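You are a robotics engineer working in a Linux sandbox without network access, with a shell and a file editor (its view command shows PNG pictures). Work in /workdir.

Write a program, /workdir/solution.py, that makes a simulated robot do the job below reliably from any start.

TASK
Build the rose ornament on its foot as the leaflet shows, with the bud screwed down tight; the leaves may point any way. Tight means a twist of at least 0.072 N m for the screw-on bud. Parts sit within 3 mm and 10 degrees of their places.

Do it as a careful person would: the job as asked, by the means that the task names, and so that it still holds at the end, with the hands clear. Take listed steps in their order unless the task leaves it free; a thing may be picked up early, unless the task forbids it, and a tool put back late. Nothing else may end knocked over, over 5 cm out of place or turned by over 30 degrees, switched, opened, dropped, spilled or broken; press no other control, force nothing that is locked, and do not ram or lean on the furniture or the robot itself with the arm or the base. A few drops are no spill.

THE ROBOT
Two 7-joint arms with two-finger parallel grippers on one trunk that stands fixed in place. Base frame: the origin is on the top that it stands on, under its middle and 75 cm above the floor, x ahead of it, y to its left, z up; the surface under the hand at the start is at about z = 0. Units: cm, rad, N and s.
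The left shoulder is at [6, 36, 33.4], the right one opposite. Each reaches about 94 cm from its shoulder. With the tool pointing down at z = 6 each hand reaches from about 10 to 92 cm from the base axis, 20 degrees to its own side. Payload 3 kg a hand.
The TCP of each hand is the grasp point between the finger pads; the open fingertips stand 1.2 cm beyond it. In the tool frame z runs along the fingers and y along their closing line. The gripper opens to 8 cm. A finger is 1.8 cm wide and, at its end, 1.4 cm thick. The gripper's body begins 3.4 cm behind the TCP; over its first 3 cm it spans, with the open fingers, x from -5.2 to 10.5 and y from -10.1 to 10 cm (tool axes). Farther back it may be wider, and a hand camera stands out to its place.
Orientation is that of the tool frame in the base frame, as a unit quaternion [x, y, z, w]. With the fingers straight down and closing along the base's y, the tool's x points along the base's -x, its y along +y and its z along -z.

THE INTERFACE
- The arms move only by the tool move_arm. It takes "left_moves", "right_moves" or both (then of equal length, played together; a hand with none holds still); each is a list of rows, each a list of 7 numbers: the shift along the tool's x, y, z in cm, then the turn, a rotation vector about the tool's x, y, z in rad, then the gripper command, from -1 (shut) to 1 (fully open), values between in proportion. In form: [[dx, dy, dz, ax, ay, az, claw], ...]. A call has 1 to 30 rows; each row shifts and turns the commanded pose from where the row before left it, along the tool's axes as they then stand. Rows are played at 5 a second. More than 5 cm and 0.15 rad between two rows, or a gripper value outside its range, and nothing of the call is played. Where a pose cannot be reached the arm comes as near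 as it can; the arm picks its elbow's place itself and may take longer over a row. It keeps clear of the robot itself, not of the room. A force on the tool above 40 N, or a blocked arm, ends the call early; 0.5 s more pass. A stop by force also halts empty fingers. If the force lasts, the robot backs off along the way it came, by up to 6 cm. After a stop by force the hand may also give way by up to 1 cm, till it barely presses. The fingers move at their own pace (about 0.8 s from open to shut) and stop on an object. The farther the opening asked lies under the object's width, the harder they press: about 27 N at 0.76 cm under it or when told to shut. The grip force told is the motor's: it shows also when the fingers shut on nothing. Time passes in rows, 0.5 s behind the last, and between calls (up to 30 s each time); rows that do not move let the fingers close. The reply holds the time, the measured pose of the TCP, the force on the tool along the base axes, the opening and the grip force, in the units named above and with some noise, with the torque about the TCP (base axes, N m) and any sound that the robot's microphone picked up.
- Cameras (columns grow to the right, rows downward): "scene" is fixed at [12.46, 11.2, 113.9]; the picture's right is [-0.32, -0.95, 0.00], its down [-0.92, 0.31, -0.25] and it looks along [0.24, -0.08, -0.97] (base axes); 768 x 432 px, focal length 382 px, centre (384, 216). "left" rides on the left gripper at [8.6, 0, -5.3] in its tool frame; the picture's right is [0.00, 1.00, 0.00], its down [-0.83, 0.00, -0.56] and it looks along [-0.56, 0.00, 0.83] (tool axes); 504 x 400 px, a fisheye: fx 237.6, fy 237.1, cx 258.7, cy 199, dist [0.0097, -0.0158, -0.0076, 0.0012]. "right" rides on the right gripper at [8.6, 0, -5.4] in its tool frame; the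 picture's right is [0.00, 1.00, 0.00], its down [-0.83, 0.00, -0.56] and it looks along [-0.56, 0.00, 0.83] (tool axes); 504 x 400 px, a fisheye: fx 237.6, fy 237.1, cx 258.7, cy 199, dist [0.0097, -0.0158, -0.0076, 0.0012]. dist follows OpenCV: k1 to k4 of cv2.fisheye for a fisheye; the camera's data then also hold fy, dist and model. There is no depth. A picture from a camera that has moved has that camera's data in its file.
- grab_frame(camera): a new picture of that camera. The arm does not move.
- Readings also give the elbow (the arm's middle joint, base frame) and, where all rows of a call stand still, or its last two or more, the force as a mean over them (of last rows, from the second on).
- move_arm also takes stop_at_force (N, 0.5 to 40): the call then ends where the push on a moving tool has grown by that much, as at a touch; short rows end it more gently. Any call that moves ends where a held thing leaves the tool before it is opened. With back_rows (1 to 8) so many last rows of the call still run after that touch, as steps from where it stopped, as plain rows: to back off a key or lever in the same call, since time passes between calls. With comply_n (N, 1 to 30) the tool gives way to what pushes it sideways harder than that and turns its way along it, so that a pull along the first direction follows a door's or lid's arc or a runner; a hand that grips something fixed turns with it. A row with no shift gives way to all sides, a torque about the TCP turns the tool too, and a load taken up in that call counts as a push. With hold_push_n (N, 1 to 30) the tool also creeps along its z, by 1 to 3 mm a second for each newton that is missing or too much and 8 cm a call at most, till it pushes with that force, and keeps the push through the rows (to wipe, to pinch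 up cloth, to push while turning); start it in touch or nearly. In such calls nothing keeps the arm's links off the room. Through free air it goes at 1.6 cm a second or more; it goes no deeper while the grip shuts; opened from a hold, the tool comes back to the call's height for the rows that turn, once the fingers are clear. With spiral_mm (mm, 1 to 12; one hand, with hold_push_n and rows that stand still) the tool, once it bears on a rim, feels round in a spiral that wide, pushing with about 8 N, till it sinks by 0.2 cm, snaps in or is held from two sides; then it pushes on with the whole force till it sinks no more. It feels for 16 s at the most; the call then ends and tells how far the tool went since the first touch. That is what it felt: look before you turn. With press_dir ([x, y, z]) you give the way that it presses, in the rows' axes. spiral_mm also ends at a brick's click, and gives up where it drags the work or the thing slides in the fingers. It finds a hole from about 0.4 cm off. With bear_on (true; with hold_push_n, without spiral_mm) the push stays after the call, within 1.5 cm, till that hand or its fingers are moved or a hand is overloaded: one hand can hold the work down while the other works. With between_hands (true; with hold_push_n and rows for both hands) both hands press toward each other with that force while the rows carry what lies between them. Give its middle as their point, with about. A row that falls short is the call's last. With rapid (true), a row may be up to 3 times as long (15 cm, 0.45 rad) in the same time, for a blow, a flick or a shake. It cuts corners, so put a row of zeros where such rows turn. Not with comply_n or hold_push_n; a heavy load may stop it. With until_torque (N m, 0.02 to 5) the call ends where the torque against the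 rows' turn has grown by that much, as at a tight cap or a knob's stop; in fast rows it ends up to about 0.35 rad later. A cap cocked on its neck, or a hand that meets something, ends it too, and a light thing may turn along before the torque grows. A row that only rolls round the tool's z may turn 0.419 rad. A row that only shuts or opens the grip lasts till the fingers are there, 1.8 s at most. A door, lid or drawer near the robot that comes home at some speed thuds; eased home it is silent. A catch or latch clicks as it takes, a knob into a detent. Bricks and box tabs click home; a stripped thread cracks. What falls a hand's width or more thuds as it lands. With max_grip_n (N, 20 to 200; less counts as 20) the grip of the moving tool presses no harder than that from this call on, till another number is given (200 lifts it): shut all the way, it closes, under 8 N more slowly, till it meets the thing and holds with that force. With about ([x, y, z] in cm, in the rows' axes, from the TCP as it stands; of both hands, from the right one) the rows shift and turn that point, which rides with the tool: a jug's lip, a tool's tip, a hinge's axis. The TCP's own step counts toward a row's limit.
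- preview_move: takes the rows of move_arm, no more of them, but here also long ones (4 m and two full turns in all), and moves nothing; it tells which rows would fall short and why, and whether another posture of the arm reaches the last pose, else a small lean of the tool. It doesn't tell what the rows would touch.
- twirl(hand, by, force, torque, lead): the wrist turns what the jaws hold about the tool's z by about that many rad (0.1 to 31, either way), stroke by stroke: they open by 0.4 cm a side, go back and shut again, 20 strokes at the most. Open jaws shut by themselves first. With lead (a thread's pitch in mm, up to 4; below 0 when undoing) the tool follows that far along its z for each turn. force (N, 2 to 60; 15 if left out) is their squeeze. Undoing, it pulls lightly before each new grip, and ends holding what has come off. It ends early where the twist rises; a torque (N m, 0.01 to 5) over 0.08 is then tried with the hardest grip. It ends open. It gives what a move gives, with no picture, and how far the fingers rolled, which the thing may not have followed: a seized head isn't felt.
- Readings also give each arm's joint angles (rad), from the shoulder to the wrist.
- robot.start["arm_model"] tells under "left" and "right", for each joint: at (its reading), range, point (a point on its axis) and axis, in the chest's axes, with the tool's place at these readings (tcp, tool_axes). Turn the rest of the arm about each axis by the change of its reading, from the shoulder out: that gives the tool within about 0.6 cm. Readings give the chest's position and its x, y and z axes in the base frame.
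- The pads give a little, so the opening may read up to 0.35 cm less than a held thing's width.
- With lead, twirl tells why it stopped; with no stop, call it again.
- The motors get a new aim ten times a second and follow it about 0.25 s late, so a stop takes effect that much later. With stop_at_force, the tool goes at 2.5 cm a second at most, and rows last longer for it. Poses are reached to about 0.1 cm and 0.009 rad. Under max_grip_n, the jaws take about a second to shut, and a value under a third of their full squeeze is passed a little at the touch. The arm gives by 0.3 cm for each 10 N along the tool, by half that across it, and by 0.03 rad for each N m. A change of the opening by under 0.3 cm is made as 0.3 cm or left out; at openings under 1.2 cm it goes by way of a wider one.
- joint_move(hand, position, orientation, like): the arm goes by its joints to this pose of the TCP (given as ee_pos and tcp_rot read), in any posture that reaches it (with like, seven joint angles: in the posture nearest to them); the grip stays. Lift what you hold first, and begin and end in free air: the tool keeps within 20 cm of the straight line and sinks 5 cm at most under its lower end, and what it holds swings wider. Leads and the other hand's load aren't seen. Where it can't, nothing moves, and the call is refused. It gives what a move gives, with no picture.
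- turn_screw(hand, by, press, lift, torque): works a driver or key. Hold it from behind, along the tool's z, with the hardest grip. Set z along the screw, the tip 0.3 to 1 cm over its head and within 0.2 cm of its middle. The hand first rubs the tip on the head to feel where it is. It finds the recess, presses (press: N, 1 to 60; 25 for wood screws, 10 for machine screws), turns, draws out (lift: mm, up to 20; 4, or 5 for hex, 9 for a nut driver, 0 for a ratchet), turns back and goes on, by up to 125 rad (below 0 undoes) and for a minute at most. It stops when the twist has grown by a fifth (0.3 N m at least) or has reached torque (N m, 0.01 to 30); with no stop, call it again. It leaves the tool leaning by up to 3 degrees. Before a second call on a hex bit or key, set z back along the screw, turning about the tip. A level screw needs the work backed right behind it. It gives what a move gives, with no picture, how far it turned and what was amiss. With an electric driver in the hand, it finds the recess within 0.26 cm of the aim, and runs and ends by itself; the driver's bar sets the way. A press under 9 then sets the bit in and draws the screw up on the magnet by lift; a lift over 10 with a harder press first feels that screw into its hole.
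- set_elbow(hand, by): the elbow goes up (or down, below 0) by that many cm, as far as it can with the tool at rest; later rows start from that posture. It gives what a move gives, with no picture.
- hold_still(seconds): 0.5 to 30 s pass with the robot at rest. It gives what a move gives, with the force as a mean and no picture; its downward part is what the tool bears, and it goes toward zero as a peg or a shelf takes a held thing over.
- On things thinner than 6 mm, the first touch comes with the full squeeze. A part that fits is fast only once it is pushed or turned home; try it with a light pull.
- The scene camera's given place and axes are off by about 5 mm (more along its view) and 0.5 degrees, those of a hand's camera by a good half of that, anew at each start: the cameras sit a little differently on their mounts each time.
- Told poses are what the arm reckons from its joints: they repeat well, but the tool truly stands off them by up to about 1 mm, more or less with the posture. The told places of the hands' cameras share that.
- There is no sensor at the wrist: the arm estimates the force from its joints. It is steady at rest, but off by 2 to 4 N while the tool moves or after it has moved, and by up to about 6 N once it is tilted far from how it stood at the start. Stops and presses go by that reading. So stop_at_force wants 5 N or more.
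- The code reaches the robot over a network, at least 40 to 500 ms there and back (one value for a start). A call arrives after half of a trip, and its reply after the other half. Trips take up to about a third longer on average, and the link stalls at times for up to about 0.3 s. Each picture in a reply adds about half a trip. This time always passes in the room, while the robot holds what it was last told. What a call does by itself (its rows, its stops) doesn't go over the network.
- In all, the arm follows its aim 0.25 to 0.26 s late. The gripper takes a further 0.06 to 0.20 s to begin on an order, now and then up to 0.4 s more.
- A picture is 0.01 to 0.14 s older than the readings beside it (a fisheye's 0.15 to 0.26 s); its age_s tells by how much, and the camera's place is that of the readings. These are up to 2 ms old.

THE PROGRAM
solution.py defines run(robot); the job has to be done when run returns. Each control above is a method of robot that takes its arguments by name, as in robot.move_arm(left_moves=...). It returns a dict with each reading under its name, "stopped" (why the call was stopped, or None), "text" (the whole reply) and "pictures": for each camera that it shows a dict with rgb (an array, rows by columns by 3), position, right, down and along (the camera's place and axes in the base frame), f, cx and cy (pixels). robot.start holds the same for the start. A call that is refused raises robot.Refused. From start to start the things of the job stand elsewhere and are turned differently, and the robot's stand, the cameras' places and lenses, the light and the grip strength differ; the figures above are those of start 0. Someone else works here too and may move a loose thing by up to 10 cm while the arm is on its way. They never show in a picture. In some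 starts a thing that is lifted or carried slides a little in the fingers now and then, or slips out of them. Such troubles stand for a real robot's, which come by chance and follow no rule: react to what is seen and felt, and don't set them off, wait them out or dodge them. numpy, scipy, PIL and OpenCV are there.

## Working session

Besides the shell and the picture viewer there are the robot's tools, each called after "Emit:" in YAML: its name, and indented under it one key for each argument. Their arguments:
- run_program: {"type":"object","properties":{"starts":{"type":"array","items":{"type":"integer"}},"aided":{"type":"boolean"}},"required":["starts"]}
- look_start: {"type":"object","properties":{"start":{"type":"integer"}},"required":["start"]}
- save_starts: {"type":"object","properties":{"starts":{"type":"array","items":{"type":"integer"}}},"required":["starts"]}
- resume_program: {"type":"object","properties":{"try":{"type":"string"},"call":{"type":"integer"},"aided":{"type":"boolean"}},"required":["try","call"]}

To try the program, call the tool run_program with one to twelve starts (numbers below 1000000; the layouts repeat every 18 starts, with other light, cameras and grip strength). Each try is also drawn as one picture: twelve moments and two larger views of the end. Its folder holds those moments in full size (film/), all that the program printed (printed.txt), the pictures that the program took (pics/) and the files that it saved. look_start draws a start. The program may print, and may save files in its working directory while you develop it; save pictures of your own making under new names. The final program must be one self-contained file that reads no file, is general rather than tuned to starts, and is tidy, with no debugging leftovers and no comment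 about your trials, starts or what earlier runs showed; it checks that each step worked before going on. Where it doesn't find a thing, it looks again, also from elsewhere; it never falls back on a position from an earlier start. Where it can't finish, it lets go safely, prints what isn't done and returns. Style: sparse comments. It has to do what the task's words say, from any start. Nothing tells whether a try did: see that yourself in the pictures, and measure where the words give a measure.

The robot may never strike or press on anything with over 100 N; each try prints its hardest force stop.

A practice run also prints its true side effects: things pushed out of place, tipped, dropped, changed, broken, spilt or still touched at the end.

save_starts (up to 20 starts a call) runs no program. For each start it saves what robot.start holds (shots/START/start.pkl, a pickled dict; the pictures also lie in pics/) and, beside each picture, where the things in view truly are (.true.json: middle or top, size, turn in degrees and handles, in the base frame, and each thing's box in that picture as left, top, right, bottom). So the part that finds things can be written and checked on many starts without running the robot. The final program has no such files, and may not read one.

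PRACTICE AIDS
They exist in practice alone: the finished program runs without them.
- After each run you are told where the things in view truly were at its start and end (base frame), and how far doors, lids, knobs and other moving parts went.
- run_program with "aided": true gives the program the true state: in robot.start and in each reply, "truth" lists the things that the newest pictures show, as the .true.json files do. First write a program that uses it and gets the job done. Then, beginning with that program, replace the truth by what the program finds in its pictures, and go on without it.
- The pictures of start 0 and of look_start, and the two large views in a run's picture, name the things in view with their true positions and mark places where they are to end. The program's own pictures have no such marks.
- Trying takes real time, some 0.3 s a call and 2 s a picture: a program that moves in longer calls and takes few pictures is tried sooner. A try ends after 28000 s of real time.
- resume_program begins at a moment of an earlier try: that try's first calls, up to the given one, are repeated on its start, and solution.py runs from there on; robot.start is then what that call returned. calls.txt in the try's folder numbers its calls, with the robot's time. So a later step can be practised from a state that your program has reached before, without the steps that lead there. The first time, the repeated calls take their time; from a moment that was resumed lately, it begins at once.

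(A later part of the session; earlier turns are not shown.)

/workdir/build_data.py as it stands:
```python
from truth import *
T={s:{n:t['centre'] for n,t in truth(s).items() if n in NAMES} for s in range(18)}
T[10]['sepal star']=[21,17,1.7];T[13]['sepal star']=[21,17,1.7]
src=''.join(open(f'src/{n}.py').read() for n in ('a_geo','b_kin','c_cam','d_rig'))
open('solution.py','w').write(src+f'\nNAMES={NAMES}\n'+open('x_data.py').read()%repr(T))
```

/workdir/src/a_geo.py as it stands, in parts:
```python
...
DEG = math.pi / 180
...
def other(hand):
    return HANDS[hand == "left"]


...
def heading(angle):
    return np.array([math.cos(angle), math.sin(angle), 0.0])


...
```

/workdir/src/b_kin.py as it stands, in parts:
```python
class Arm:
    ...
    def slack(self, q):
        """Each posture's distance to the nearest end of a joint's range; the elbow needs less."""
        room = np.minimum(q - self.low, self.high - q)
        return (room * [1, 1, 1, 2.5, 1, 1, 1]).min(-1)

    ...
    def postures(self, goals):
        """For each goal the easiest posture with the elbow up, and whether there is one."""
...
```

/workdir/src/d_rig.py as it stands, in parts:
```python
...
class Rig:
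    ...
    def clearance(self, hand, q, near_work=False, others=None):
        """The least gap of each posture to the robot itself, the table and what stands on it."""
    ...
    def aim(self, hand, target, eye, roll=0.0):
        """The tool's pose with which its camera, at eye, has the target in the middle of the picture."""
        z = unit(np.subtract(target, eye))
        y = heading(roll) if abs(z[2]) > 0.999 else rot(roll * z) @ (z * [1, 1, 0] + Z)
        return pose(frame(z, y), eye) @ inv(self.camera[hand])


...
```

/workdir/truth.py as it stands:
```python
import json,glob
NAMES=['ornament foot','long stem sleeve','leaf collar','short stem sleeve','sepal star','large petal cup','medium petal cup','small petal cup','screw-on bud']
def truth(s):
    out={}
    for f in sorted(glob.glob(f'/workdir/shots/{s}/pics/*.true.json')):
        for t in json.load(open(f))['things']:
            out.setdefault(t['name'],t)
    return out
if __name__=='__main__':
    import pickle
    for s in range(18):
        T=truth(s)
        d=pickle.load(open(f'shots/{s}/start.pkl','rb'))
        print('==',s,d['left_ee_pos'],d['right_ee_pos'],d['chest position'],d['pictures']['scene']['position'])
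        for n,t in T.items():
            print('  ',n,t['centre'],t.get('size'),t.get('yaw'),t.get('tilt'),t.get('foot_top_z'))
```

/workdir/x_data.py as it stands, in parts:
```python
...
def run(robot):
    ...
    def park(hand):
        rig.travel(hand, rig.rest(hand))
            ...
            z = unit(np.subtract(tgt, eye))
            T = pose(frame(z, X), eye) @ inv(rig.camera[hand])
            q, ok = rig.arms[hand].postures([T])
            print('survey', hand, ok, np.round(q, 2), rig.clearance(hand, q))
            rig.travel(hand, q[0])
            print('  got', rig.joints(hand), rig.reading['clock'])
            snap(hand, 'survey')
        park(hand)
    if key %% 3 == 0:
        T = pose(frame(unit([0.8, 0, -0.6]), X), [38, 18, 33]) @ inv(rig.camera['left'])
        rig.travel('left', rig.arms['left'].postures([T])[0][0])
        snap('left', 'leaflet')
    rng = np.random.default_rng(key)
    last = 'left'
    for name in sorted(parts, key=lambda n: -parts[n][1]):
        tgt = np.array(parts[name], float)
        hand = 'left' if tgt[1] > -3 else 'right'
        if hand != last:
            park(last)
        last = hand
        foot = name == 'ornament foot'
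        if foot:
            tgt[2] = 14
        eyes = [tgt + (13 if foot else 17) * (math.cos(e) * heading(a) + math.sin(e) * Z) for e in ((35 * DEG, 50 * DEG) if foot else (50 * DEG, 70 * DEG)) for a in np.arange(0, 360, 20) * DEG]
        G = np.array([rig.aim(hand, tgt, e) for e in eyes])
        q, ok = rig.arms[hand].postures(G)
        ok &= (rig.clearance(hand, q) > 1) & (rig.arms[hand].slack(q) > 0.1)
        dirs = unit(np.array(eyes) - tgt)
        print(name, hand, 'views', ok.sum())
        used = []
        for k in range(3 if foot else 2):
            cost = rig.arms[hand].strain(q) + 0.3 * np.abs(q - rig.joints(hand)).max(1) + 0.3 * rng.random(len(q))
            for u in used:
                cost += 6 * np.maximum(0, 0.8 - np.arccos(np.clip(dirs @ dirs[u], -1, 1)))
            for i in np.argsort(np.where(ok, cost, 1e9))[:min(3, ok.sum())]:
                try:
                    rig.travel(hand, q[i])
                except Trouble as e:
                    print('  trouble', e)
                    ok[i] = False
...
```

Emit:
run_program:
  starts: [0]
  aided: true

```text
start 0: the program ran to its end; ended at 116 s after 86 calls; force stops 0; side effects: none; picture: runs/005_start0/film.png
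truly, at the start (base frame, cm): ornament foot middle [21.7, -1.9, 8.7], turned 71.0 degrees; long stem sleeve middle [20.0, 24.7, 2.9], turned -90.0 degrees; leaf collar middle [35.8, -14.5, 1.9], turned 8.0 degrees; short stem sleeve middle [31.1, -22.7, 2.2], turned -177.0 degrees; sepal star middle [22.1, 13.6, 1.7], turned -12.0 degrees; large petal cup middle [35.8, 38.7, 3.2], turned -127.0 degrees; medium petal cup middle [35.7, -36.6, 3.1], turned -112.0 degrees; small petal cup middle [33.4, 17.1, 2.9], turned -123.0 degrees; screw-on bud middle [21.5, -15.1, 2.5], turned 1.0 degrees; glue nozzle middle [48.0, -34.5, 16.9], turned to 120.0 degrees (shut 0.0, open 120.0); glue bottle collar middle [48.0, -34.5, 15.0], turned -128.0 degrees; bird house ornament middle [50.9, -60.7, 13.8], turned -144.0 degrees; glue bottle middle [48.0, -34.5, 7.8], turned -128.0 degrees; oval sign middle [50.0, -59.5, 9.1], turned -144.0 degrees; orange middle [64.7, -52.6, 10.6], turned -41.0 degrees; orange middle [67.4, -59.1, 16.4], turned -90.0 degrees
truly, at the end (base frame, cm): ornament foot middle [21.7, -1.9, 8.7], turned 71.0 degrees; long stem sleeve middle [20.0, 24.7, 2.9], turned -90.0 degrees; leaf collar middle [30.7, -17.4, 1.9], turned 6.0 degrees; short stem sleeve middle [31.1, -22.7, 2.2], turned -177.0 degrees; sepal star middle [22.1, 13.6, 1.7], turned -12.0 degrees; large petal cup middle [35.8, 38.7, 3.2], turned -127.0 degrees; medium petal cup middle [35.7, -36.6, 3.1], turned -112.0 degrees; small petal cup middle [33.4, 17.1, 2.9], turned -123.0 degrees; screw-on bud middle [21.5, -15.1, 2.5], turned 1.0 degrees; glue bottle collar middle [48.0, -34.5, 15.0], turned -128.0 degrees; glue bottle middle [48.0, -34.5, 7.8], turned -128.0 degrees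; glue nozzle middle [48.0, -34.5, 16.9], turned to 120.0 degrees (shut 0.0, open 120.0); parts board middle [26.8, -27.7, 0.5], turned -93.0 degrees; nail lamp middle [24.9, -56.4, 5.0], turned -90.0 degrees; thirty second key middle [20.7, -55.9, 9.9], slid to -0.0 (shut 0.0, open 0.2); sixty second key middle [20.7, -58.9, 9.9], slid to -0.0 (shut 0.0, open 0.2)
truly, parts that move: glue nozzle turns from 0 (shut) to 120 (open) degrees: 120 at the start, 120 to 120 on the way, 120 at the end; thirty second key slides from 0 (shut) to 2 (open) mm: -0 at the start, -0 to -0 on the way, -0 at the end; sixty second key slides from 0 (shut) to 2 (open) mm: -0 at the start, -0 to -0 on the way, -0 at the end
```

```bash
cd /workdir; cat runs/005_start0/log.txt
```

```text
layout 0
survey left [ True] [[0.52 0.18 0.   1.89 0.19 1.76 0.56]] [26.66953106]
  got [0.517 0.185 0.003 1.885 0.192 1.765 0.56 ] 3.0
survey left [ True] [[ 0.58 -0.29 -0.    2.34  0.09  1.63  0.62]] [22.87498259]
  got [ 0.586 -0.295 -0.007  2.346  0.091  1.634  0.621] 5.9
survey left [ True] [[-0.1   0.04  0.    2.08  0.08  1.78 -0.19]] [27.0425178]
  got [ 0.033  0.047 -0.134  2.077  0.082  1.784 -0.195] 9.1
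survey right [ True] [[0.52 0.18 0.   1.89 0.19 1.76 0.56]] [26.65178039]
  got [0.503 0.187 0.019 1.888 0.187 1.765 0.562] 16.7
survey right [ True] [[ 0.58 -0.29 -0.    2.35  0.09  1.63  0.62]] [22.73832379]
  got [ 0.564 -0.295  0.01   2.351  0.099  1.628  0.614] 19.6
survey right [ True] [[-0.1   0.04  0.    2.09  0.08  1.77 -0.19]] [4.65188582]
  got [ 0.035  0.044 -0.134  2.086  0.082  1.772 -0.197] 23.0
large petal cup left views 15
   [-0.12 -0.12 -0.    2.84  0.09  0.67  0.16] 0.03 [0.014 0.002] 32.5
   [-0.04 -0.16 -0.05  2.92 -0.03  0.48 -3.2 ] 0.04 [0.036 0.003] 40.0
long stem sleeve left views 0
small petal cup left views 27
   [ 0.57 -0.07 -0.    2.83  0.12  0.47 -2.68] 0.04 [0.092 0.005] 43.4
   [ 0.67 -0.05 -0.    2.78 -0.28  0.62 -0.48] 0.04 [0.031 0.007] 48.5
sepal star left views 11
   [ 0.96 -0.12 -0.    2.91 -0.04  0.6  -0.05] 0.05 [0.048 0.003] 51.2
   [ 1.   -0.16 -0.05  2.99 -0.05  0.41 -3.2 ] 0.01 [0.066 0.004] 59.9
ornament foot left views 0
leaf collar right views 32
   [0.57 0.07 0.   2.65 0.23 0.64 0.38] 0.09 [0.049 0.002] 67.7
   [ 0.61 -0.02  0.    2.86  0.35  0.27 -1.47] 0.16 [0.063 0.002] 72.4
screw-on bud right views 4
   [ 0.95 -0.19 -0.    2.96 -0.04  0.62 -0.07] 0.04 [0.049 0.001] 76.4
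   [ 1.04 -0.1   0.35  2.96  2.17 -0.15  1.64] 0.07 [0.042 0.005] 87.9
short stem sleeve right views 13
   [ 0.51 -0.12 -0.    2.89 -0.08  0.62 -0.12] 0.02 [0.035 0.003] 96.0
   [ 0.48 -0.15 -0.    2.97  0.03  0.43 -3.04] 0.02 [0.063 0.004] 102.9
medium petal cup right views 4
   [ 0.02 -0.12 -0.    2.85 -0.13  0.65 -0.22] 0.01 [0.037 0.006] 111.5
   [-0.06 -0.12 -0.    2.85  0.12  0.65  0.19] 0.02 [0.044 0.006] 114.2
```

```bash
cd /workdir; python3 - <<'E'
p='x_data.py'; s=open(p).read()
s=s.replace("tgt[2] = 14","tgt[2] = 15.5")
s=s.replace("eyes = [tgt + (13 if foot else 17) * (math.cos(e) * heading(a) + math.sin(e) * Z) for e in ((35 * DEG, 50 * DEG) if foot else (50 * DEG, 70 * DEG)) for a in np.arange(0, 360, 20) * DEG]",
"eyes = [tgt + d * (math.cos(e) * heading(a) + math.sin(e) * Z) for d in ((15,) if foot else (17, 22)) for e in ((30 * DEG, 45 * DEG) if foot else (50 * DEG, 68 * DEG, 85 * DEG)) for a in np.arange(0, 360, 20) * DEG]")
s=s.replace("""        print(name, hand, 'views', ok.sum())
""","""        if ok.sum() < 6:
            park(hand)
            hand = last = other(hand)
            G = np.array([rig.aim(hand, tgt, e) for e in eyes])
            q, ok = rig.arms[hand].postures(G)
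            ok &= (rig.clearance(hand, q) > 1) & (rig.arms[hand].slack(q) > 0.1)
        print(name, hand, 'views', ok.sum())
""")
s=s.replace("+ 0.3 * rng.random(len(q))","+ 0.3 * rng.random(len(q)) + 0.08 * np.linalg.norm(np.array(eyes) - tgt, axis=1)")
s=s.replace("if key %% 3 == 0:","if True:")
open(p,'w').write(s)
E
python3 build_data.py
```

```text
(no output)
```

Emit:
run_program:
  starts: [19,20,21,22,23,24,25,26,27,28,29,30]
  aided: true

```text
start 19: the program ran to its end; ended at 156 s after 119 calls; force stops 0; side effects: none; picture: runs/006_start19/film.png
truly, at the start (base frame, cm): ornament foot middle [23.7, -1.8, 8.7], turned -3.0 degrees; long stem sleeve middle [19.1, 26.2, 2.9], turned -174.0 degrees; leaf collar middle [21.0, -31.9, 1.9], turned -81.0 degrees; short stem sleeve middle [18.9, -43.3, 2.2], turned -10.0 degrees; sepal star middle [21.1, 13.6, 1.7], turned -59.0 degrees; large petal cup middle [30.9, 34.0, 3.2], turned -125.0 degrees; medium petal cup middle [35.5, -36.1, 3.1], turned 170.0 degrees; small petal cup middle [33.4, 12.5, 2.9], turned 130.0 degrees; screw-on bud middle [27.3, -16.6, 2.5], turned -75.0 degrees; glue nozzle middle [48.0, -34.5, 16.9], turned to 120.0 degrees (shut 0.0, open 120.0); glue bottle collar middle [48.0, -34.5, 15.0], turned -128.0 degrees; glue bottle middle [48.0, -34.5, 7.8], turned -128.0 degrees; narrow three-petal cone middle [42.9, 1.4, 2.7], its own corners [[40.3, 4.3, 0.2], [41.7, -2.4, 0.2], [45.4, -1.4, 0.2], [46.0, 4.1, 0.1]], 67% lying open; wide two-petal cone middle [49.6, -3.6, 1.1], its own corners [[46.6, -2.8, 2.3], [48.6, -6.3, 0.1], [49.7, -7.0, 1.5], [51.4, -2.1, 0.4]], 47% lying open; thirty second key middle [20.7, -55.9, 9.9], slid to -0.0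 (shut 0.0, open 0.2); wide three-petal cone middle [43.2, 9.7, 1.8], its own corners [[39.7, 13.0, 1.6], [40.5, 5.7, 0.9], [42.3, 5.7, 3.0], [45.8, 10.3, 0.3]], 49% lying open
truly, at the end (base frame, cm): ornament foot middle [23.7, -1.8, 8.7], turned -3.0 degrees; long stem sleeve middle [19.1, 26.2, 2.9], turned -174.0 degrees; leaf collar middle [21.0, -31.9, 1.9], turned -81.0 degrees; short stem sleeve middle [18.9, -43.3, 2.2], turned -10.0 degrees; sepal star middle [21.1, 13.6, 1.7], turned -59.0 degrees; large petal cup middle [30.9, 34.0, 3.2], turned -125.0 degrees; medium petal cup middle [35.5, -36.1, 3.1], turned 170.0 degrees; small petal cup middle [33.4, 12.5, 2.9], turned 130.0 degrees; screw-on bud middle [27.3, -16.6, 2.5], turned -75.0 degrees; thirty second key middle [20.7, -55.9, 9.9], slid to -0.0 (shut 0.0, open 0.2); sixty second key middle [20.7, -58.9, 9.9], slid to -0.0 (shut 0.0, open 0.2); nail lamp middle [24.9, -56.4, 5.0], turned -90.0 degrees; parts board middle [26.2, -28.5, 0.5], turned -90.0 degrees; gel swatch tile middle [4.0, -50.0, 0.2], turned -90.0 degrees; glue bottle collar middle [48.0, -34.5, 15.0], turned -128.0 degrees; glue nozzle middle [48.0, -34.5, 16.9], turned to 120.0 degrees (shut 0.0, open 120.0)
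truly, parts that move: glue nozzle turns from 0 (shut) to 120 (open) degrees: 120 at the start, 120 to 120 on the way, 120 at the end; thirty second key slides from 0 (shut) to 2 (open) mm: -0 at the start, -0 to -0 on the way, -0 at the end; sixty second key slides from 0 (shut) to 2 (open) mm: -0 at the start, -0 to -0 on the way, -0 at the end

start 20: the program ran to its end; ended at 128 s after 99 calls; force stops 0; side effects: none; picture: runs/006_start20/film.png
truly, at the start (base frame, cm): ornament foot middle [21.6, 0.0, 8.7], turned -44.0 degrees; long stem sleeve middle [23.8, 32.7, 2.9], turned 138.0 degrees; leaf collar middle [25.6, -20.4, 1.9], turned 2.0 degrees; short stem sleeve middle [25.1, -29.6, 2.2], turned -90.0 degrees; sepal star middle [19.8, 15.6, 1.7], turned 131.0 degrees; large petal cup middle [35.2, 37.0, 3.2], turned -22.0 degrees; medium petal cup middle [35.4, -37.4, 3.1], turned -163.0 degrees; small petal cup middle [38.3, 20.7, 2.4], turned -105.0 degrees; screw-on bud middle [27.2, -12.5, 2.0], turned 42.0 degrees; glue nozzle middle [48.0, -34.5, 16.9], turned to 120.0 degrees (shut 0.0, open 120.0); glue bottle collar middle [48.0, -34.5, 15.0], turned -128.0 degrees; glue bottle middle [48.0, -34.5, 7.8], turned -128.0 degrees; narrow three-petal cone middle [42.9, 1.4, 2.7], its own corners [[40.3, 4.3, 0.2], [41.7, -2.4, 0.2], [45.4, -1.4, 0.2], [46.0, 4.1, 0.1]], 67% lying open; wide two-petal cone middle [49.6, -3.6, 1.1], its own corners [[46.6, -2.8, 2.3], [48.6, -6.3, 0.1], [49.7, -7.0, 1.5], [51.4, -2.1, 0.4]], 47% lying open; thirty second key middle [20.7, -55.9, 9.9], slid to -0.0 (shut 0.0, open 0.2); wide three-petal cone middle [43.2, 9.7, 1.8], its own corners [[39.7, 13.0, 1.6], [40.5, 5.7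, 0.9], [42.3, 5.7, 3.0], [45.8, 10.3, 0.3]], 49% lying open
truly, at the end (base frame, cm): ornament foot middle [21.6, 0.0, 8.7], turned -44.0 degrees; long stem sleeve middle [23.8, 32.7, 2.9], turned 138.0 degrees; leaf collar middle [25.6, -20.4, 1.9], turned 2.0 degrees; short stem sleeve middle [25.1, -29.6, 2.2], turned -90.0 degrees; sepal star middle [19.8, 15.6, 1.7], turned 131.0 degrees; large petal cup middle [35.2, 37.0, 3.2], turned -22.0 degrees; medium petal cup middle [35.4, -37.4, 3.1], turned -163.0 degrees; small petal cup middle [38.3, 20.7, 2.4], turned -105.0 degrees; screw-on bud middle [27.2, -12.5, 2.0], turned 42.0 degrees; glue bottle collar middle [48.0, -34.5, 15.0], turned -128.0 degrees; glue nozzle middle [48.0, -34.5, 16.9], turned to 120.0 degrees (shut 0.0, open 120.0); glue bottle middle [48.0, -34.5, 7.8], turned -128.0 degrees; nail lamp middle [24.9, -56.4, 5.0], turned -90.0 degrees; oval sign middle [50.0, -59.5, 9.1], turned -144.0 degrees; parts board middle [26.2, -28.9, 0.5], turned -90.0 degrees; thirty second key middle [20.7, -55.9, 9.9], slid to -0.0 (shut 0.0, open 0.2)
truly, parts that move: glue nozzle turns from 0 (shut) to 120 (open) degrees: 120 at the start, 120 to 120 on the way, 120 at the end; thirty second key slides from 0 (shut) to 2 (open) mm: -0 at the start, -0 to -0 on the way, -0 at the end

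start 21: the program ran to its end; ended at 128 s after 101 calls; force stops 0; side effects: none; picture: runs/006_start21/film.png
truly, at the start (base frame, cm): ornament foot middle [21.9, 1.0, 8.7], turned -95.0 degrees; long stem sleeve middle [35.6, 28.8, 2.9], turned 136.0 degrees; leaf collar middle [36.4, -11.0, 1.4], turned 20.0 degrees; short stem sleeve middle [27.4, -29.4, 2.2], turned -84.0 degrees; sepal star middle [22.5, 18.9, 1.7], turned -80.0 degrees; large petal cup middle [25.5, 39.5, 3.2], turned 7.0 degrees; medium petal cup middle [38.6, -29.1, 2.6], turned 86.0 degrees; small petal cup middle [31.9, 17.8, 2.9], turned 67.0 degrees; screw-on bud middle [19.0, -27.6, 2.5], turned -14.0 degrees; glue nozzle middle [48.0, -34.5, 16.9], turned to 120.0 degrees (shut 0.0, open 120.0); glue bottle collar middle [48.0, -34.5, 15.0], turned -128.0 degrees; glue bottle middle [48.0, -34.5, 7.8], turned -128.0 degrees; bird house ornament middle [50.9, -60.7, 13.8], turned -144.0 degrees; orange middle [64.7, -52.6, 10.6], turned -41.0 degrees; oval sign middle [50.0, -59.5, 9.1], turned -144.0 degrees; leaflet middle [66.8, 18.0, 13.3], turned -90.0 degrees
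truly, at the end (base frame, cm): ornament foot middle [21.9, 1.0, 8.7], turned -95.0 degrees; long stem sleeve middle [35.6, 28.8, 2.9], turned 136.0 degrees; leaf collar middle [36.4, -11.0, 1.4], turned 20.0 degrees; short stem sleeve middle [27.4, -29.4, 2.2], turned -84.0 degrees; sepal star middle [22.5, 18.9, 1.7], turned -80.0 degrees; large petal cup middle [25.5, 39.5, 3.2], turned 7.0 degrees; medium petal cup middle [38.6, -29.1, 2.6], turned 86.0 degrees; small petal cup middle [31.9, 17.8, 2.9], turned 67.0 degrees; screw-on bud middle [19.0, -27.6, 2.5], turned -14.0 degrees; parts board middle [26.2, -28.5, 0.5], turned -90.0 degrees; glue bottle middle [48.0, -34.5, 7.8], turned -128.0 degrees; glue bottle collar middle [48.0, -34.5, 15.0], turned -128.0 degrees; glue nozzle middle [48.0, -34.5, 16.9], turned to 120.0 degrees (shut 0.0, open 120.0); paper bud middle [52.0, -16.9, 0.4], its own corners [[50.4, -15.8, 0.5], [50.2, -17.2, 0.5], [53.5, -17.5, 0.2], [53.6, -17.1, 0.2]], 100% lying open; nail lamp middle [24.9, -56.4, 5.0], turned -90.0 degrees; thirty second key middle [20.7, -55.9, 9.9], slid to -0.0 (shut 0.0, open 0.2)
truly, parts that move: glue nozzle turns from 0 (shut) to 120 (open) degrees: 120 at the start, 120 to 120 on the way, 120 at the end; thirty second key slides from 0 (shut) to 2 (open) mm: -0 at the start, -0 to -0 on the way, -0 at the end

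start 22: the program ran to its end; ended at 145 s after 99 calls; force stops 0; side effects: none; picture: runs/006_start22/film.png
truly, at the start (base frame, cm): ornament foot middle [29.3, 1.2, 8.7], turned -164.0 degrees; long stem sleeve middle [24.0, 40.9, 2.9], turned 23.0 degrees; leaf collar middle [21.9, -16.0, 1.9], turned 110.0 degrees; short stem sleeve middle [39.1, -23.8, 1.1], turned 81.0 degrees; sepal star middle [22.4, 19.2, 1.7], turned -85.0 degrees; large petal cup middle [34.8, 38.4, 3.2], turned -154.0 degrees; medium petal cup middle [31.2, -31.8, 3.1], turned -162.0 degrees; small petal cup middle [35.5, 19.4, 2.9], turned 116.0 degrees; screw-on bud middle [34.1, -14.3, 2.5], turned 114.0 degrees; glue nozzle middle [48.0, -34.5, 16.9], turned to 120.0 degrees (shut 0.0, open 120.0); glue bottle collar middle [48.0, -34.5, 15.0], turned -128.0 degrees; glue bottle middle [48.0, -34.5, 7.8], turned -128.0 degrees; leaflet middle [66.8, 18.0, 13.3], turned -90.0 degrees; paper bud middle [52.0, -16.9, 0.4], its own corners [[50.4, -15.8, 0.5], [50.2, -17.2, 0.5], [53.5, -17.5, 0.2], [53.6, -17.1, 0.2]], 100% lying open; flattened three-petal cone middle [50.9, 18.6, 1.2], its own corners [[50.1, 20.8, 0.1], [47.4, 15.8, 0.0], [56.0, 14.2, 0.5], [50.5, 20.8, 0.3]], 62% lying open; orange middle [64.7, -52.6, 10.6], turned -41.0 degrees
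truly, at the end (base frame, cm): ornament foot middle [29.3, 1.2, 8.7], turned -164.0 degrees; long stem sleeve middle [24.0, 40.9, 2.9], turned 23.0 degrees; leaf collar middle [21.9, -16.0, 1.9], turned 110.0 degrees; short stem sleeve middle [39.1, -23.8, 1.1], turned 81.0 degrees; sepal star middle [22.4, 19.2, 1.7], turned -85.0 degrees; large petal cup middle [34.8, 38.4, 3.2], turned -154.0 degrees; medium petal cup middle [31.2, -31.8, 3.1], turned -162.0 degrees; small petal cup middle [35.5, 19.4, 2.9], turned 116.0 degrees; screw-on bud middle [34.1, -14.3, 2.5], turned 114.0 degrees; glue bottle collar middle [48.0, -34.5, 15.0], turned -128.0 degrees; glue nozzle middle [48.0, -34.5, 16.9], turned to 120.0 degrees (shut 0.0, open 120.0); glue bottle middle [48.0, -34.5, 7.8], turned -128.0 degrees; parts board middle [25.8, -25.8, 0.5], turned -96.0 degrees; paper bud middle [52.0, -16.9, 0.4], its own corners [[50.4, -15.8, 0.5], [50.2, -17.2, 0.5], [53.5, -17.5, 0.2], [53.6, -17.1, 0.2]], 100% lying open; nail lamp middle [24.9, -56.4, 5.0], turned -90.0 degrees; one-petal cone middle [54.1, -10.0, 0.6], its own corners [[52.4, -8.9, 1.3], [52.3, -11.1, 1.1], [55.7, -10.3, 0.2], [55.7, -9.9, 0.2]], 84% lying open
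truly, parts that move: glue nozzle turns from 0 (shut) to 120 (open) degrees: 120 at the start, 120 to 120 on the way, 120 at the end; thirty second key slides from 0 (shut) to 2 (open) mm: -0 at the start, -0 to -0 on the way, -0 at the end

start 23: the program ran to its end; ended at 215 s after 123 calls; force stops 0; side effects: none; picture: runs/006_start23/film.png
truly, at the start (base frame, cm): ornament foot middle [25.4, -0.6, 8.7], turned 10.0 degrees; long stem sleeve middle [18.1, 38.9, 2.9], turned -67.0 degrees; leaf collar middle [18.0, -22.2, 1.9], turned 8.0 degrees; short stem sleeve middle [21.4, -33.1, 2.2], turned 31.0 degrees; sepal star middle [35.5, 22.8, 1.7], turned 108.0 degrees; large petal cup middle [32.9, 37.7, 3.2], turned -71.0 degrees; medium petal cup middle [34.9, -33.2, 3.1], turned -147.0 degrees; small petal cup middle [35.1, 11.9, 2.4], turned 101.0 degrees; screw-on bud middle [32.3, -10.4, 1.6], turned 126.0 degrees; glue nozzle middle [48.0, -34.5, 16.9], turned to 120.0 degrees (shut 0.0, open 120.0); glue bottle collar middle [48.0, -34.5, 15.0], turned -128.0 degrees; glue bottle middle [48.0, -34.5, 7.8], turned -128.0 degrees; orange middle [64.7, -52.6, 10.6], turned -41.0 degrees; bird house ornament middle [50.9, -60.7, 13.8], turned -144.0 degrees; oval sign middle [50.0, -59.5, 9.1], turned -144.0 degrees; paper bud middle [52.0, -16.9, 0.4], its own corners [[50.4, -15.8, 0.5], [50.2, -17.2, 0.5], [53.5, -17.5, 0.2], [53.6, -17.1, 0.2]], 100% lying open
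truly, at the end (base frame, cm): ornament foot middle [25.4, -0.6, 8.7], turned 10.0 degrees; long stem sleeve middle [18.1, 38.9, 2.9], turned -67.0 degrees; leaf collar middle [18.0, -22.2, 1.9], turned 8.0 degrees; short stem sleeve middle [21.4, -33.1, 2.2], turned 31.0 degrees; sepal star middle [35.5, 22.8, 1.7], turned 108.0 degrees; large petal cup middle [32.9, 37.7, 3.2], turned -71.0 degrees; medium petal cup middle [34.9, -33.2, 3.1], turned -147.0 degrees; small petal cup middle [35.1, 11.9, 2.4], turned 101.0 degrees; screw-on bud middle [32.3, -10.4, 1.6], turned 126.0 degrees; glue bottle collar middle [48.0, -34.5, 15.0], turned -128.0 degrees; glue nozzle middle [48.0, -34.5, 16.9], turned to 120.0 degrees (shut 0.0, open 120.0); glue bottle middle [48.0, -34.5, 7.8], turned -128.0 degrees; parts board middle [26.2, -28.5, 0.5], turned -90.0 degrees; paper bud middle [52.0, -16.9, 0.4], its own corners [[50.4, -15.8, 0.5], [50.2, -17.2, 0.5], [53.5, -17.5, 0.2], [53.6, -17.1, 0.2]], 100% lying open; one-petal cone middle [54.1, -10.0, 0.6], its own corners [[52.4, -8.9, 1.3], [52.3, -11.1, 1.1], [55.7, -10.3, 0.2], [55.7, -9.9, 0.2]], 84% lying open; nail lamp middle [24.9, -56.4, 5.0], turned -90.0 degrees
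truly, parts that move: glue nozzle turns from 0 (shut) to 120 (open) degrees: 120 at the start, 120 to 120 on the way, 120 at the end; thirty second key slides from 0 (shut) to 2 (open) mm: -0 at the start, -0 to -0 on the way, -0 at the end

start 24: the program ran to its end; ended at 156 s after 103 calls; force stops 0; side effects: none; picture: runs/006_start24/film.png
truly, at the start (base frame, cm): ornament foot middle [22.9, -4.5, 8.7], turned 70.0 degrees; leaf collar middle [20.9, -27.9, 1.9], turned 111.0 degrees; short stem sleeve middle [36.0, -16.9, 2.2], turned -137.0 degrees; medium petal cup middle [38.7, -36.5, 2.6], turned -21.0 degrees; small petal cup middle [30.0, 13.4, 2.9], turned 70.0 degrees; screw-on bud middle [30.8, -25.7, 2.5], turned 106.0 degrees; glue nozzle middle [48.0, -34.5, 16.9], turned to 120.0 degrees (shut 0.0, open 120.0); glue bottle collar middle [48.0, -34.5, 15.0], turned -128.0 degrees; bird house ornament middle [50.9, -60.7, 13.8], turned -144.0 degrees; narrow two-petal cone middle [57.2, -6.9, 0.7], its own corners [[54.7, -7.4, 1.5], [54.6, -7.5, 0.9], [57.1, -9.5, 1.1], [58.5, -5.5, 0.4]], 100% lying open; one-petal cone middle [54.0, -10.1, 0.6], its own corners [[52.4, -8.9, 1.3], [52.3, -11.1, 1.1], [55.7, -10.3, 0.2], [55.7, -9.9, 0.2]], 84% lying open; paper bud middle [52.0, -16.9, 0.4], its own corners [[50.4, -15.8, 0.5], [50.2, -17.2, 0.5], [53.5, -17.5, 0.2], [53.6, -17.1, 0.2]], 100% lying open; wide two-petal cone middle [49.6, -3.6, 1.1], its own corners [[46.6, -2.8, 2.3], [48.6, -6.3, 0.1], [49.7, -7.0, 1.5], [51.4, -2.1, 0.4]], 47% lying open; oval sign middle [50.0, -59.5, 9.1], turned -144.0 degrees; orange middle [67.4, -59.1, 16.4], turned -90.0 degrees; glue bottle middle [48.0, -34.5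, 7.8], turned -128.0 degrees
truly, at the end (base frame, cm): ornament foot middle [22.9, -4.5, 8.7], turned 70.0 degrees; leaf collar middle [20.9, -27.9, 1.9], turned 111.0 degrees; short stem sleeve middle [36.0, -16.9, 2.2], turned -137.0 degrees; medium petal cup middle [38.7, -36.5, 2.6], turned -21.0 degrees; small petal cup middle [30.0, 13.4, 2.9], turned 70.0 degrees; screw-on bud middle [30.8, -25.7, 2.5], turned 106.0 degrees; glue bottle middle [48.0, -34.5, 7.8], turned -128.0 degrees; glue bottle collar middle [48.0, -34.5, 15.0], turned -128.0 degrees; parts board middle [26.2, -28.5, 0.5], turned -90.0 degrees; nail lamp middle [24.8, -56.4, 5.0], turned -90.0 degrees; oval sign middle [50.0, -59.5, 9.1], turned -144.0 degrees; thirty second key middle [20.7, -55.9, 9.9], slid to -0.0 (shut 0.0, open 0.2); bird house ornament middle [50.9, -60.7, 13.8], turned -144.0 degrees; paper bud middle [52.0, -16.9, 0.4], its own corners [[50.4, -15.8, 0.5], [50.2, -17.2, 0.5], [53.5, -17.5, 0.2], [53.6, -17.1, 0.2]], 100% lying open; orange middle [64.6, -52.6, 10.6], turned -41.0 degrees; orange bowl middle [66.8, -57.2, 4.9], turned -90.0 degrees
truly, parts that move: glue nozzle turns from 0 (shut) to 120 (open) degrees: 120 at the start, 120 to 120 on the way, 120 at the end; thirty second key slides from 0 (shut) to 2 (open) mm: -0 at the start, -0 to -0 on the way, -0 at the end

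start 25: the program crashed; ended at 60 s after 46 calls; force stops 0; side effects: none; picture: runs/006_start25/film.png
truly, at the start (base frame, cm): ornament foot middle [29.2, -0.4, 8.7], turned -89.0 degrees; long stem sleeve middle [19.1, 36.6, 2.9], turned 30.0 degrees; leaf collar middle [21.9, -13.9, 1.9], turned -51.0 degrees; short stem sleeve middle [39.7, -28.2, 1.1], turned -85.0 degrees; sepal star middle [24.4, 15.3, 1.7], turned 7.0 degrees; large petal cup middle [35.0, 36.9, 3.2], turned -170.0 degrees; medium petal cup middle [24.1, -37.9, 3.1], turned -17.0 degrees; small petal cup middle [21.4, 28.3, 2.9], turned 150.0 degrees; screw-on bud middle [45.9, -11.5, 1.6], turned -167.0 degrees; glue nozzle middle [48.0, -34.5, 16.9], turned to 120.0 degrees (shut 0.0, open 120.0); glue bottle collar middle [48.0, -34.5, 15.0], turned -128.0 degrees; glue bottle middle [48.0, -34.5, 7.8], turned -128.0 degrees; bird house ornament middle [50.9, -60.7, 13.8], turned -144.0 degrees; leaflet middle [66.8, 18.0, 13.3], turned -90.0 degrees; wide two-petal cone middle [49.6, -3.6, 1.1], its own corners [[46.6, -2.8, 2.3], [48.6, -6.3, 0.1], [49.7, -7.0, 1.5], [51.4, -2.1, 0.4]], 47% lying open; narrow two-petal cone middle [57.2, -6.8, 0.7], its own corners [[54.7, -7.4, 1.5], [54.6, -7.5, 0.9], [57.1, -9.5, 1.1], [58.5, -5.5, 0.4]], 100% lying open
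truly, at the end (base frame, cm): ornament foot middle [29.2, -0.4, 8.7], turned -89.0 degrees; long stem sleeve middle [19.1, 36.6, 2.9], turned 30.0 degrees; leaf collar middle [21.9, -13.9, 1.9], turned -51.0 degrees; short stem sleeve middle [39.7, -28.2, 1.1], turned -85.0 degrees; sepal star middle [24.4, 15.3, 1.7], turned 7.0 degrees; large petal cup middle [35.0, 36.9, 3.2], turned -170.0 degrees; medium petal cup middle [24.1, -37.9, 3.1], turned -17.0 degrees; small petal cup middle [21.4, 28.3, 2.9], turned 150.0 degrees; screw-on bud middle [45.9, -11.5, 1.6], turned -167.0 degrees; parts board middle [25.6, 29.6, 0.5], turned -87.0 degrees; paper calyx middle [23.8, 50.1, 1.7], its own corners [[21.7, 52.2, 0.0], [21.2, 48.7, 0.0], [24.4, 47.2, 0.0], [25.2, 52.8, 0.0]], 100% lying open; large paper leaf middle [25.7, 58.5, 0.3], its own corners [[23.4, 59.2, 0.9], [24.4, 55.2, 0.3], [27.9, 57.6, 0.8], [26.5, 62.7, 0.1]], 100% lying open; medium paper leaf middle [20.5, 60.0, 0.2], its own corners [[19.7, 63.7, 0.1], [18.5, 59.1, 0.8], [21.7, 57.2, 0.3], [22.5, 60.7, 0.8]], 100% lying open; small paper leaf middle [30.8, 59.5, 0.2], its own corners [[29.9, 62.6, 0.1], [29.2, 58.6, 0.7], [31.6, 56.4, 0.0], [32.5, 60.2, 0.7]], 100% lying open; paper square middle [42.0, 56.0, 0.1], its own corners [[36.7, 60.6, 0.0], [37.4, 50.7, 0.1], [47.3, 51.4, 0.0], [46.6, 61.3, 0.1]], 100% lying open
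truly, parts that move: glue nozzle turns from 0 (shut) to 120 (open) degrees: 120 at the start, 120 to 120 on the way, 120 at the end
Traceback (most recent call last):
  File "solution.py", line 434, in run
    park(last)
    ~~~~^^^^^^
  File "solution.py", line 411, in park
    rig.travel(hand, rig.rest(hand))
    ~~~~~~~~~~^^^^^^^^^^^^^^^^^^^^^^
  File "solution.py", line 356, in travel
    raise Trouble("no clear way for the %s arm" % hand)
<run_path>.Trouble: no clear way for the right arm

start 26: the program ran to its end; ended at 156 s after 113 calls; force stops 0; side effects: none; picture: runs/006_start26/film.png
truly, at the start (base frame, cm): ornament foot middle [30.4, -2.3, 8.7], turned 43.0 degrees; long stem sleeve middle [22.9, 38.0, 2.9], turned 131.0 degrees; leaf collar middle [26.2, -15.4, 1.9], turned 18.0 degrees; short stem sleeve middle [20.0, -25.7, 2.2], turned 38.0 degrees; sepal star middle [20.7, 20.7, 1.7], turned -99.0 degrees; large petal cup middle [34.4, 39.3, 3.2], turned -159.0 degrees; medium petal cup middle [34.8, -36.9, 3.1], turned -138.0 degrees; small petal cup middle [32.6, 14.9, 2.5], turned -2.0 degrees; screw-on bud middle [33.4, -25.1, 2.5], turned -64.0 degrees; glue nozzle middle [48.0, -34.5, 16.9], turned to 120.0 degrees (shut 0.0, open 120.0); glue bottle collar middle [48.0, -34.5, 15.0], turned -128.0 degrees; glue bottle middle [48.0, -34.5, 7.8], turned -128.0 degrees; leaflet middle [66.8, 18.0, 13.3], turned -90.0 degrees; wide two-petal cone middle [49.6, -3.6, 1.1], its own corners [[46.6, -2.8, 2.3], [48.6, -6.3, 0.1], [49.7, -7.0, 1.5], [51.4, -2.1, 0.4]], 47% lying open; narrow three-petal cone middle [42.9, 1.4, 2.7], its own corners [[40.3, 4.3, 0.2], [41.7, -2.4, 0.2], [45.4, -1.4, 0.2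], [46.0, 4.1, 0.1]], 67% lying open; wide three-petal cone middle [43.2, 9.7, 1.8], its own corners [[39.7, 13.0, 1.6], [40.5, 5.7, 0.9], [42.3, 5.7, 3.0], [45.8, 10.3, 0.3]], 49% lying open
truly, at the end (base frame, cm): ornament foot middle [30.4, -2.3, 8.7], turned 43.0 degrees; long stem sleeve middle [22.9, 38.0, 2.9], turned 131.0 degrees; leaf collar middle [26.2, -15.4, 1.9], turned 18.0 degrees; short stem sleeve middle [20.0, -25.7, 2.2], turned 38.0 degrees; sepal star middle [20.7, 20.7, 1.7], turned -99.0 degrees; large petal cup middle [34.4, 39.3, 3.2], turned -159.0 degrees; medium petal cup middle [34.8, -36.9, 3.1], turned -138.0 degrees; small petal cup middle [32.6, 14.9, 2.5], turned -2.0 degrees; screw-on bud middle [33.4, -25.1, 2.5], turned -64.0 degrees; glue bottle collar middle [48.0, -34.5, 15.0], turned -128.0 degrees; glue nozzle middle [48.0, -34.5, 16.9], turned to 120.0 degrees (shut 0.0, open 120.0); glue bottle middle [48.0, -34.5, 7.8], turned -128.0 degrees; nail lamp middle [24.9, -56.4, 5.0], turned -90.0 degrees; thirty second key middle [20.7, -55.9, 9.9], slid to -0.0 (shut 0.0, open 0.2); oval sign middle [50.0, -59.5, 9.1], turned -144.0 degrees; parts board middle [26.0, -26.9, 0.5], turned -91.0 degrees
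truly, parts that move: glue nozzle turns from 0 (shut) to 120 (open) degrees: 120 at the start, 120 to 120 on the way, 120 at the end; thirty second key slides from 0 (shut) to 2 (open) mm: -0 at the start, -0 to -0 on the way, -0 at the end; sixty second key slides from 0 (shut) to 2 (open) mm: -0 at the start, -0 to -0 on the way, -0 at the end

start 27: the program ran to its end; ended at 145 s after 101 calls; force stops 0; side effects: none; picture: runs/006_start27/film.png
truly, at the start (base frame, cm): ornament foot middle [28.2, 2.9, 8.7], turned -162.0 degrees; long stem sleeve middle [19.8, 23.0, 2.9], turned -85.0 degrees; leaf collar middle [22.1, -13.5, 1.9], turned 90.0 degrees; short stem sleeve middle [35.7, -25.5, 2.2], turned -32.0 degrees; sepal star middle [22.0, 16.3, 1.7], turned -75.0 degrees; large petal cup middle [30.2, 37.6, 3.2], turned -68.0 degrees; medium petal cup middle [33.8, -38.7, 3.1], turned -81.0 degrees; small petal cup middle [30.5, 24.6, 2.9], turned 2.0 degrees; screw-on bud middle [23.5, -27.6, 2.5], turned 15.0 degrees; glue nozzle middle [48.0, -34.5, 16.9], turned to 120.0 degrees (shut 0.0, open 120.0); glue bottle collar middle [48.0, -34.5, 15.0], turned -128.0 degrees; leaflet middle [66.4, 17.1, 13.3], turned -90.0 degrees; narrow two-petal cone middle [57.2, -6.8, 0.7], its own corners [[54.7, -7.4, 1.5], [54.6, -7.5, 0.9], [57.1, -9.5, 1.1], [58.5, -5.5, 0.4]], 100% lying open; glue bottle middle [48.0, -34.5, 7.8], turned -128.0 degrees; one-petal cone middle [54.1, -10.0, 0.6], its own corners [[52.4, -8.9, 1.3], [52.3, -11.1, 1.1], [55.7, -10.3, 0.2], [55.7, -9.9, 0.2]], 84% lying open; wide two-petal cone middle [49.6, -3.6, 1.1], its own corners [[46.6, -2.8, 2.3], [48.6, -6.3, 0.1], [49.7, -7.0, 1.5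], [51.4, -2.1, 0.4]], 47% lying open
truly, at the end (base frame, cm): ornament foot middle [28.2, 2.9, 8.7], turned -162.0 degrees; long stem sleeve middle [19.8, 23.0, 2.9], turned -85.0 degrees; leaf collar middle [22.1, -13.5, 1.9], turned 90.0 degrees; short stem sleeve middle [35.7, -25.5, 2.2], turned -32.0 degrees; sepal star middle [22.0, 16.3, 1.7], turned -75.0 degrees; large petal cup middle [30.2, 37.6, 3.2], turned -68.0 degrees; medium petal cup middle [33.8, -38.7, 3.1], turned -81.0 degrees; small petal cup middle [30.5, 24.6, 2.9], turned 2.0 degrees; screw-on bud middle [23.5, -27.6, 2.5], turned 15.0 degrees; glue bottle collar middle [48.0, -34.5, 15.0], turned -128.0 degrees; glue nozzle middle [48.0, -34.5, 16.9], turned to 120.0 degrees (shut 0.0, open 120.0); glue bottle middle [48.0, -34.5, 7.8], turned -128.0 degrees; nail lamp middle [24.9, -56.4, 5.0], turned -90.0 degrees; parts board middle [26.0, -28.2, 0.5], turned -90.0 degrees; oval sign middle [50.0, -59.5, 9.1], turned -144.0 degrees; bird house ornament middle [50.9, -60.7, 13.8], turned -144.0 degrees
truly, parts that move: glue nozzle turns from 0 (shut) to 120 (open) degrees: 120 at the start, 120 to 120 on the way, 120 at the end; thirty second key slides from 0 (shut) to 2 (open) mm: -0 at the start, -0 to -0 on the way, -0 at the end; sixty second key slides from 0 (shut) to 2 (open) mm: -0 at the start, -0 to -0 on the way, -0 at the end

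start 28: the program ran to its end; ended at 128 s after 103 calls; force stops 0; side effects: none; picture: runs/006_start28/film.png
truly, at the start (base frame, cm): ornament foot middle [25.5, -4.0, 8.7], turned 10.0 degrees; long stem sleeve middle [37.0, 37.3, 2.9], turned -107.0 degrees; leaf collar middle [19.9, -14.6, 1.9], turned 7.0 degrees; short stem sleeve middle [32.9, -14.1, 2.2], turned 95.0 degrees; sepal star middle [19.0, 22.8, 1.7], turned 160.0 degrees; large petal cup middle [25.2, 37.3, 3.2], turned -84.0 degrees; medium petal cup middle [34.0, -31.9, 3.1], turned -142.0 degrees; small petal cup middle [31.3, 12.3, 2.4], turned 72.0 degrees; screw-on bud middle [23.9, -42.4, 2.5], turned 13.0 degrees; glue nozzle middle [48.0, -34.5, 16.9], turned to 120.0 degrees (shut 0.0, open 120.0); glue bottle collar middle [48.0, -34.5, 15.0], turned -128.0 degrees; bird house ornament middle [50.9, -60.7, 13.8], turned -144.0 degrees; thirty second key middle [20.7, -55.9, 9.9], slid to -0.0 (shut 0.0, open 0.2); leaflet middle [66.6, 18.0, 13.3], turned -90.0 degrees; sixty second key middle [20.7, -58.9, 9.9], slid to -0.0 (shut 0.0, open 0.2); nail lamp middle [24.9, -56.4, 5.0], turned -90.0 degrees
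truly, at the end (base frame, cm): ornament foot middle [25.5, -4.0, 8.7], turned 10.0 degrees; long stem sleeve middle [37.0, 37.3, 2.9], turned -107.0 degrees; leaf collar middle [19.9, -14.6, 1.9], turned 7.0 degrees; sepal star middle [19.0, 22.8, 1.7], turned 160.0 degrees; large petal cup middle [25.2, 37.3, 3.2], turned -84.0 degrees; medium petal cup middle [34.0, -31.9, 3.1], turned -142.0 degrees; small petal cup middle [31.3, 12.3, 2.4], turned 72.0 degrees; screw-on bud middle [23.9, -42.4, 2.5], turned 13.0 degrees; parts board middle [26.2, -28.5, 0.5], turned -90.0 degrees; thirty second key middle [20.7, -55.9, 9.9], slid to -0.0 (shut 0.0, open 0.2); nail lamp middle [24.9, -56.4, 5.0], turned -90.0 degrees; sixty second key middle [20.7, -58.9, 9.9], slid to -0.0 (shut 0.0, open 0.2); glue bottle middle [48.0, -34.5, 7.8], turned -128.0 degrees; glue bottle collar middle [48.0, -34.5, 15.0], turned -128.0 degrees; glue nozzle middle [48.0, -34.5, 16.9], turned to 120.0 degrees (shut 0.0, open 120.0); gel swatch tile middle [4.0, -50.0, 0.2], turned -90.0 degrees
truly, parts that move: glue nozzle turns from 0 (shut) to 120 (open) degrees: 120 at the start, 120 to 120 on the way, 120 at the end; thirty second key slides from 0 (shut) to 2 (open) mm: -0 at the start, -0 to -0 on the way, -0 at the end; sixty second key slides from 0 (shut) to 2 (open) mm: -0 at the start, -0 to -0 on the way, -0 at the end

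start 29: the program ran to its end; ended at 153 s after 100 calls; force stops 0; side effects: none; picture: runs/006_start29/film.png
truly, at the start (base frame, cm): ornament foot middle [26.9, -3.4, 8.7], turned -119.0 degrees; long stem sleeve middle [28.6, 14.6, 2.9], turned 149.0 degrees; leaf collar middle [23.2, -18.5, 1.9], turned 166.0 degrees; short stem sleeve middle [18.9, -28.5, 2.2], turned -137.0 degrees; sepal star middle [21.0, 13.0, 1.6], turned -175.0 degrees; large petal cup middle [34.7, 31.3, 3.2], turned 119.0 degrees; medium petal cup middle [38.3, -28.0, 2.7], turned 176.0 degrees; small petal cup middle [34.9, 11.5, 2.4], turned 75.0 degrees; screw-on bud middle [39.5, -17.6, 1.5], turned -14.0 degrees; glue nozzle middle [48.0, -34.5, 16.9], turned to 120.0 degrees (shut 0.0, open 120.0); glue bottle collar middle [48.0, -34.5, 15.0], turned -128.0 degrees; bird house ornament middle [50.9, -60.7, 13.8], turned -144.0 degrees; leaflet middle [66.8, 18.0, 13.3], turned -90.0 degrees; oval sign middle [50.0, -59.5, 9.1], turned -144.0 degrees; glue bottle middle [48.0, -34.5, 7.8], turned -128.0 degrees; orange middle [64.6, -52.6, 10.6], turned -41.0 degrees
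truly, at the end (base frame, cm): ornament foot middle [26.9, -3.4, 8.7], turned -119.0 degrees; long stem sleeve middle [28.6, 14.6, 2.9], turned 149.0 degrees; leaf collar middle [23.2, -18.5, 1.9], turned 166.0 degrees; short stem sleeve middle [18.9, -28.5, 2.2], turned -137.0 degrees; sepal star middle [21.0, 13.0, 1.6], turned -175.0 degrees; medium petal cup middle [38.3, -28.0, 2.7], turned 176.0 degrees; small petal cup middle [34.9, 11.5, 2.4], turned 75.0 degrees; screw-on bud middle [39.5, -17.6, 1.5], turned -14.0 degrees; parts board middle [26.2, -28.5, 0.5], turned -90.0 degrees; glue bottle collar middle [48.0, -34.5, 15.0], turned -128.0 degrees; glue nozzle middle [48.0, -34.5, 16.9], turned to 120.0 degrees (shut 0.0, open 120.0); glue bottle middle [48.0, -34.5, 7.8], turned -128.0 degrees; thirty second key middle [20.7, -55.9, 9.9], slid to -0.0 (shut 0.0, open 0.2); nail lamp middle [24.8, -56.4, 5.0], turned -90.0 degrees; gel swatch tile middle [4.0, -50.0, 0.2], turned -90.0 degrees; paper bud middle [52.0, -16.9, 0.4], its own corners [[50.4, -15.8, 0.5], [50.2, -17.2, 0.5], [53.5, -17.5, 0.2], [53.6, -17.1, 0.2]], 100% lying open
truly, parts that move: glue nozzle turns from 0 (shut) to 120 (open) degrees: 120 at the start, 120 to 120 on the way, 120 at the end; thirty second key slides from 0 (shut) to 2 (open) mm: -0 at the start, -0 to -0 on the way, -0 at the end

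start 30: the program ran to its end; ended at 146 s after 105 calls; force stops 0; side effects: none; picture: runs/006_start30/film.png
truly, at the start (base frame, cm): ornament foot middle [25.2, -0.5, 8.7], turned 142.0 degrees; long stem sleeve middle [33.3, 27.1, 2.9], turned -162.0 degrees; leaf collar middle [18.2, -16.3, 1.9], turned -36.0 degrees; short stem sleeve middle [28.1, -14.6, 2.2], turned 24.0 degrees; sepal star middle [18.0, 17.8, 1.7], turned -146.0 degrees; large petal cup middle [37.3, 38.6, 2.7], turned 37.0 degrees; medium petal cup middle [31.9, -35.6, 3.1], turned -177.0 degrees; small petal cup middle [28.4, 19.2, 2.9], turned -172.0 degrees; screw-on bud middle [22.0, -37.5, 2.5], turned 50.0 degrees; glue nozzle middle [48.0, -34.5, 16.9], turned to 120.0 degrees (shut 0.0, open 120.0); bird house ornament middle [50.9, -60.7, 13.8], turned -144.0 degrees; glue bottle collar middle [48.0, -34.5, 15.0], turned -128.0 degrees; narrow two-petal cone middle [57.2, -6.8, 0.7], its own corners [[54.7, -7.4, 1.5], [54.6, -7.5, 0.9], [57.1, -9.5, 1.1], [58.5, -5.5, 0.4]], 100% lying open; wide two-petal cone middle [49.6, -3.6, 1.1], its own corners [[46.6, -2.8, 2.3], [48.6, -6.3, 0.1], [49.7, -7.0, 1.5], [51.4, -2.1, 0.4]], 47% lying open; one-petal cone middle [54.1, -10.0, 0.6], its own corners [[52.4, -8.9, 1.3], [52.3, -11.1, 1.1], [55.7, -10.3, 0.2], [55.7, -9.9, 0.2]], 84% lying open; oval sign middle [50.0, -59.5, 9.1], turned -144.0 degrees
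truly, at the end (base frame, cm): ornament foot middle [25.2, -0.5, 8.7], turned 142.0 degrees; long stem sleeve middle [33.3, 27.1, 2.9], turned -162.0 degrees; leaf collar middle [18.2, -16.3, 1.9], turned -36.0 degrees; short stem sleeve middle [28.1, -14.6, 2.2], turned 24.0 degrees; sepal star middle [18.0, 17.8, 1.7], turned -146.0 degrees; large petal cup middle [37.3, 38.6, 2.7], turned 37.0 degrees; medium petal cup middle [31.9, -35.6, 3.1], turned -177.0 degrees; small petal cup middle [28.4, 19.2, 2.9], turned -172.0 degrees; screw-on bud middle [22.0, -37.5, 2.5], turned 50.0 degrees; parts board middle [26.2, -28.5, 0.5], turned -90.0 degrees; thirty second key middle [20.7, -55.9, 9.9], slid to -0.0 (shut 0.0, open 0.2); nail lamp middle [24.9, -56.4, 5.0], turned -90.0 degrees; glue bottle middle [48.0, -34.5, 7.8], turned -128.0 degrees; sixty second key middle [20.7, -58.9, 9.9], slid to -0.0 (shut 0.0, open 0.2); glue bottle collar middle [48.0, -34.5, 15.0], turned -128.0 degrees; glue nozzle middle [48.0, -34.5, 16.9], turned to 120.0 degrees (shut 0.0, open 120.0)
truly, parts that move: glue nozzle turns from 0 (shut) to 120 (open) degrees: 120 at the start, 120 to 120 on the way, 120 at the end; thirty second key slides from 0 (shut) to 2 (open) mm: -0 at the start, -0 to -0 on the way, -0 at the end; sixty second key slides from 0 (shut) to 2 (open) mm: -0 at the start, -0 to -0 on the way, -0 at the end
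```

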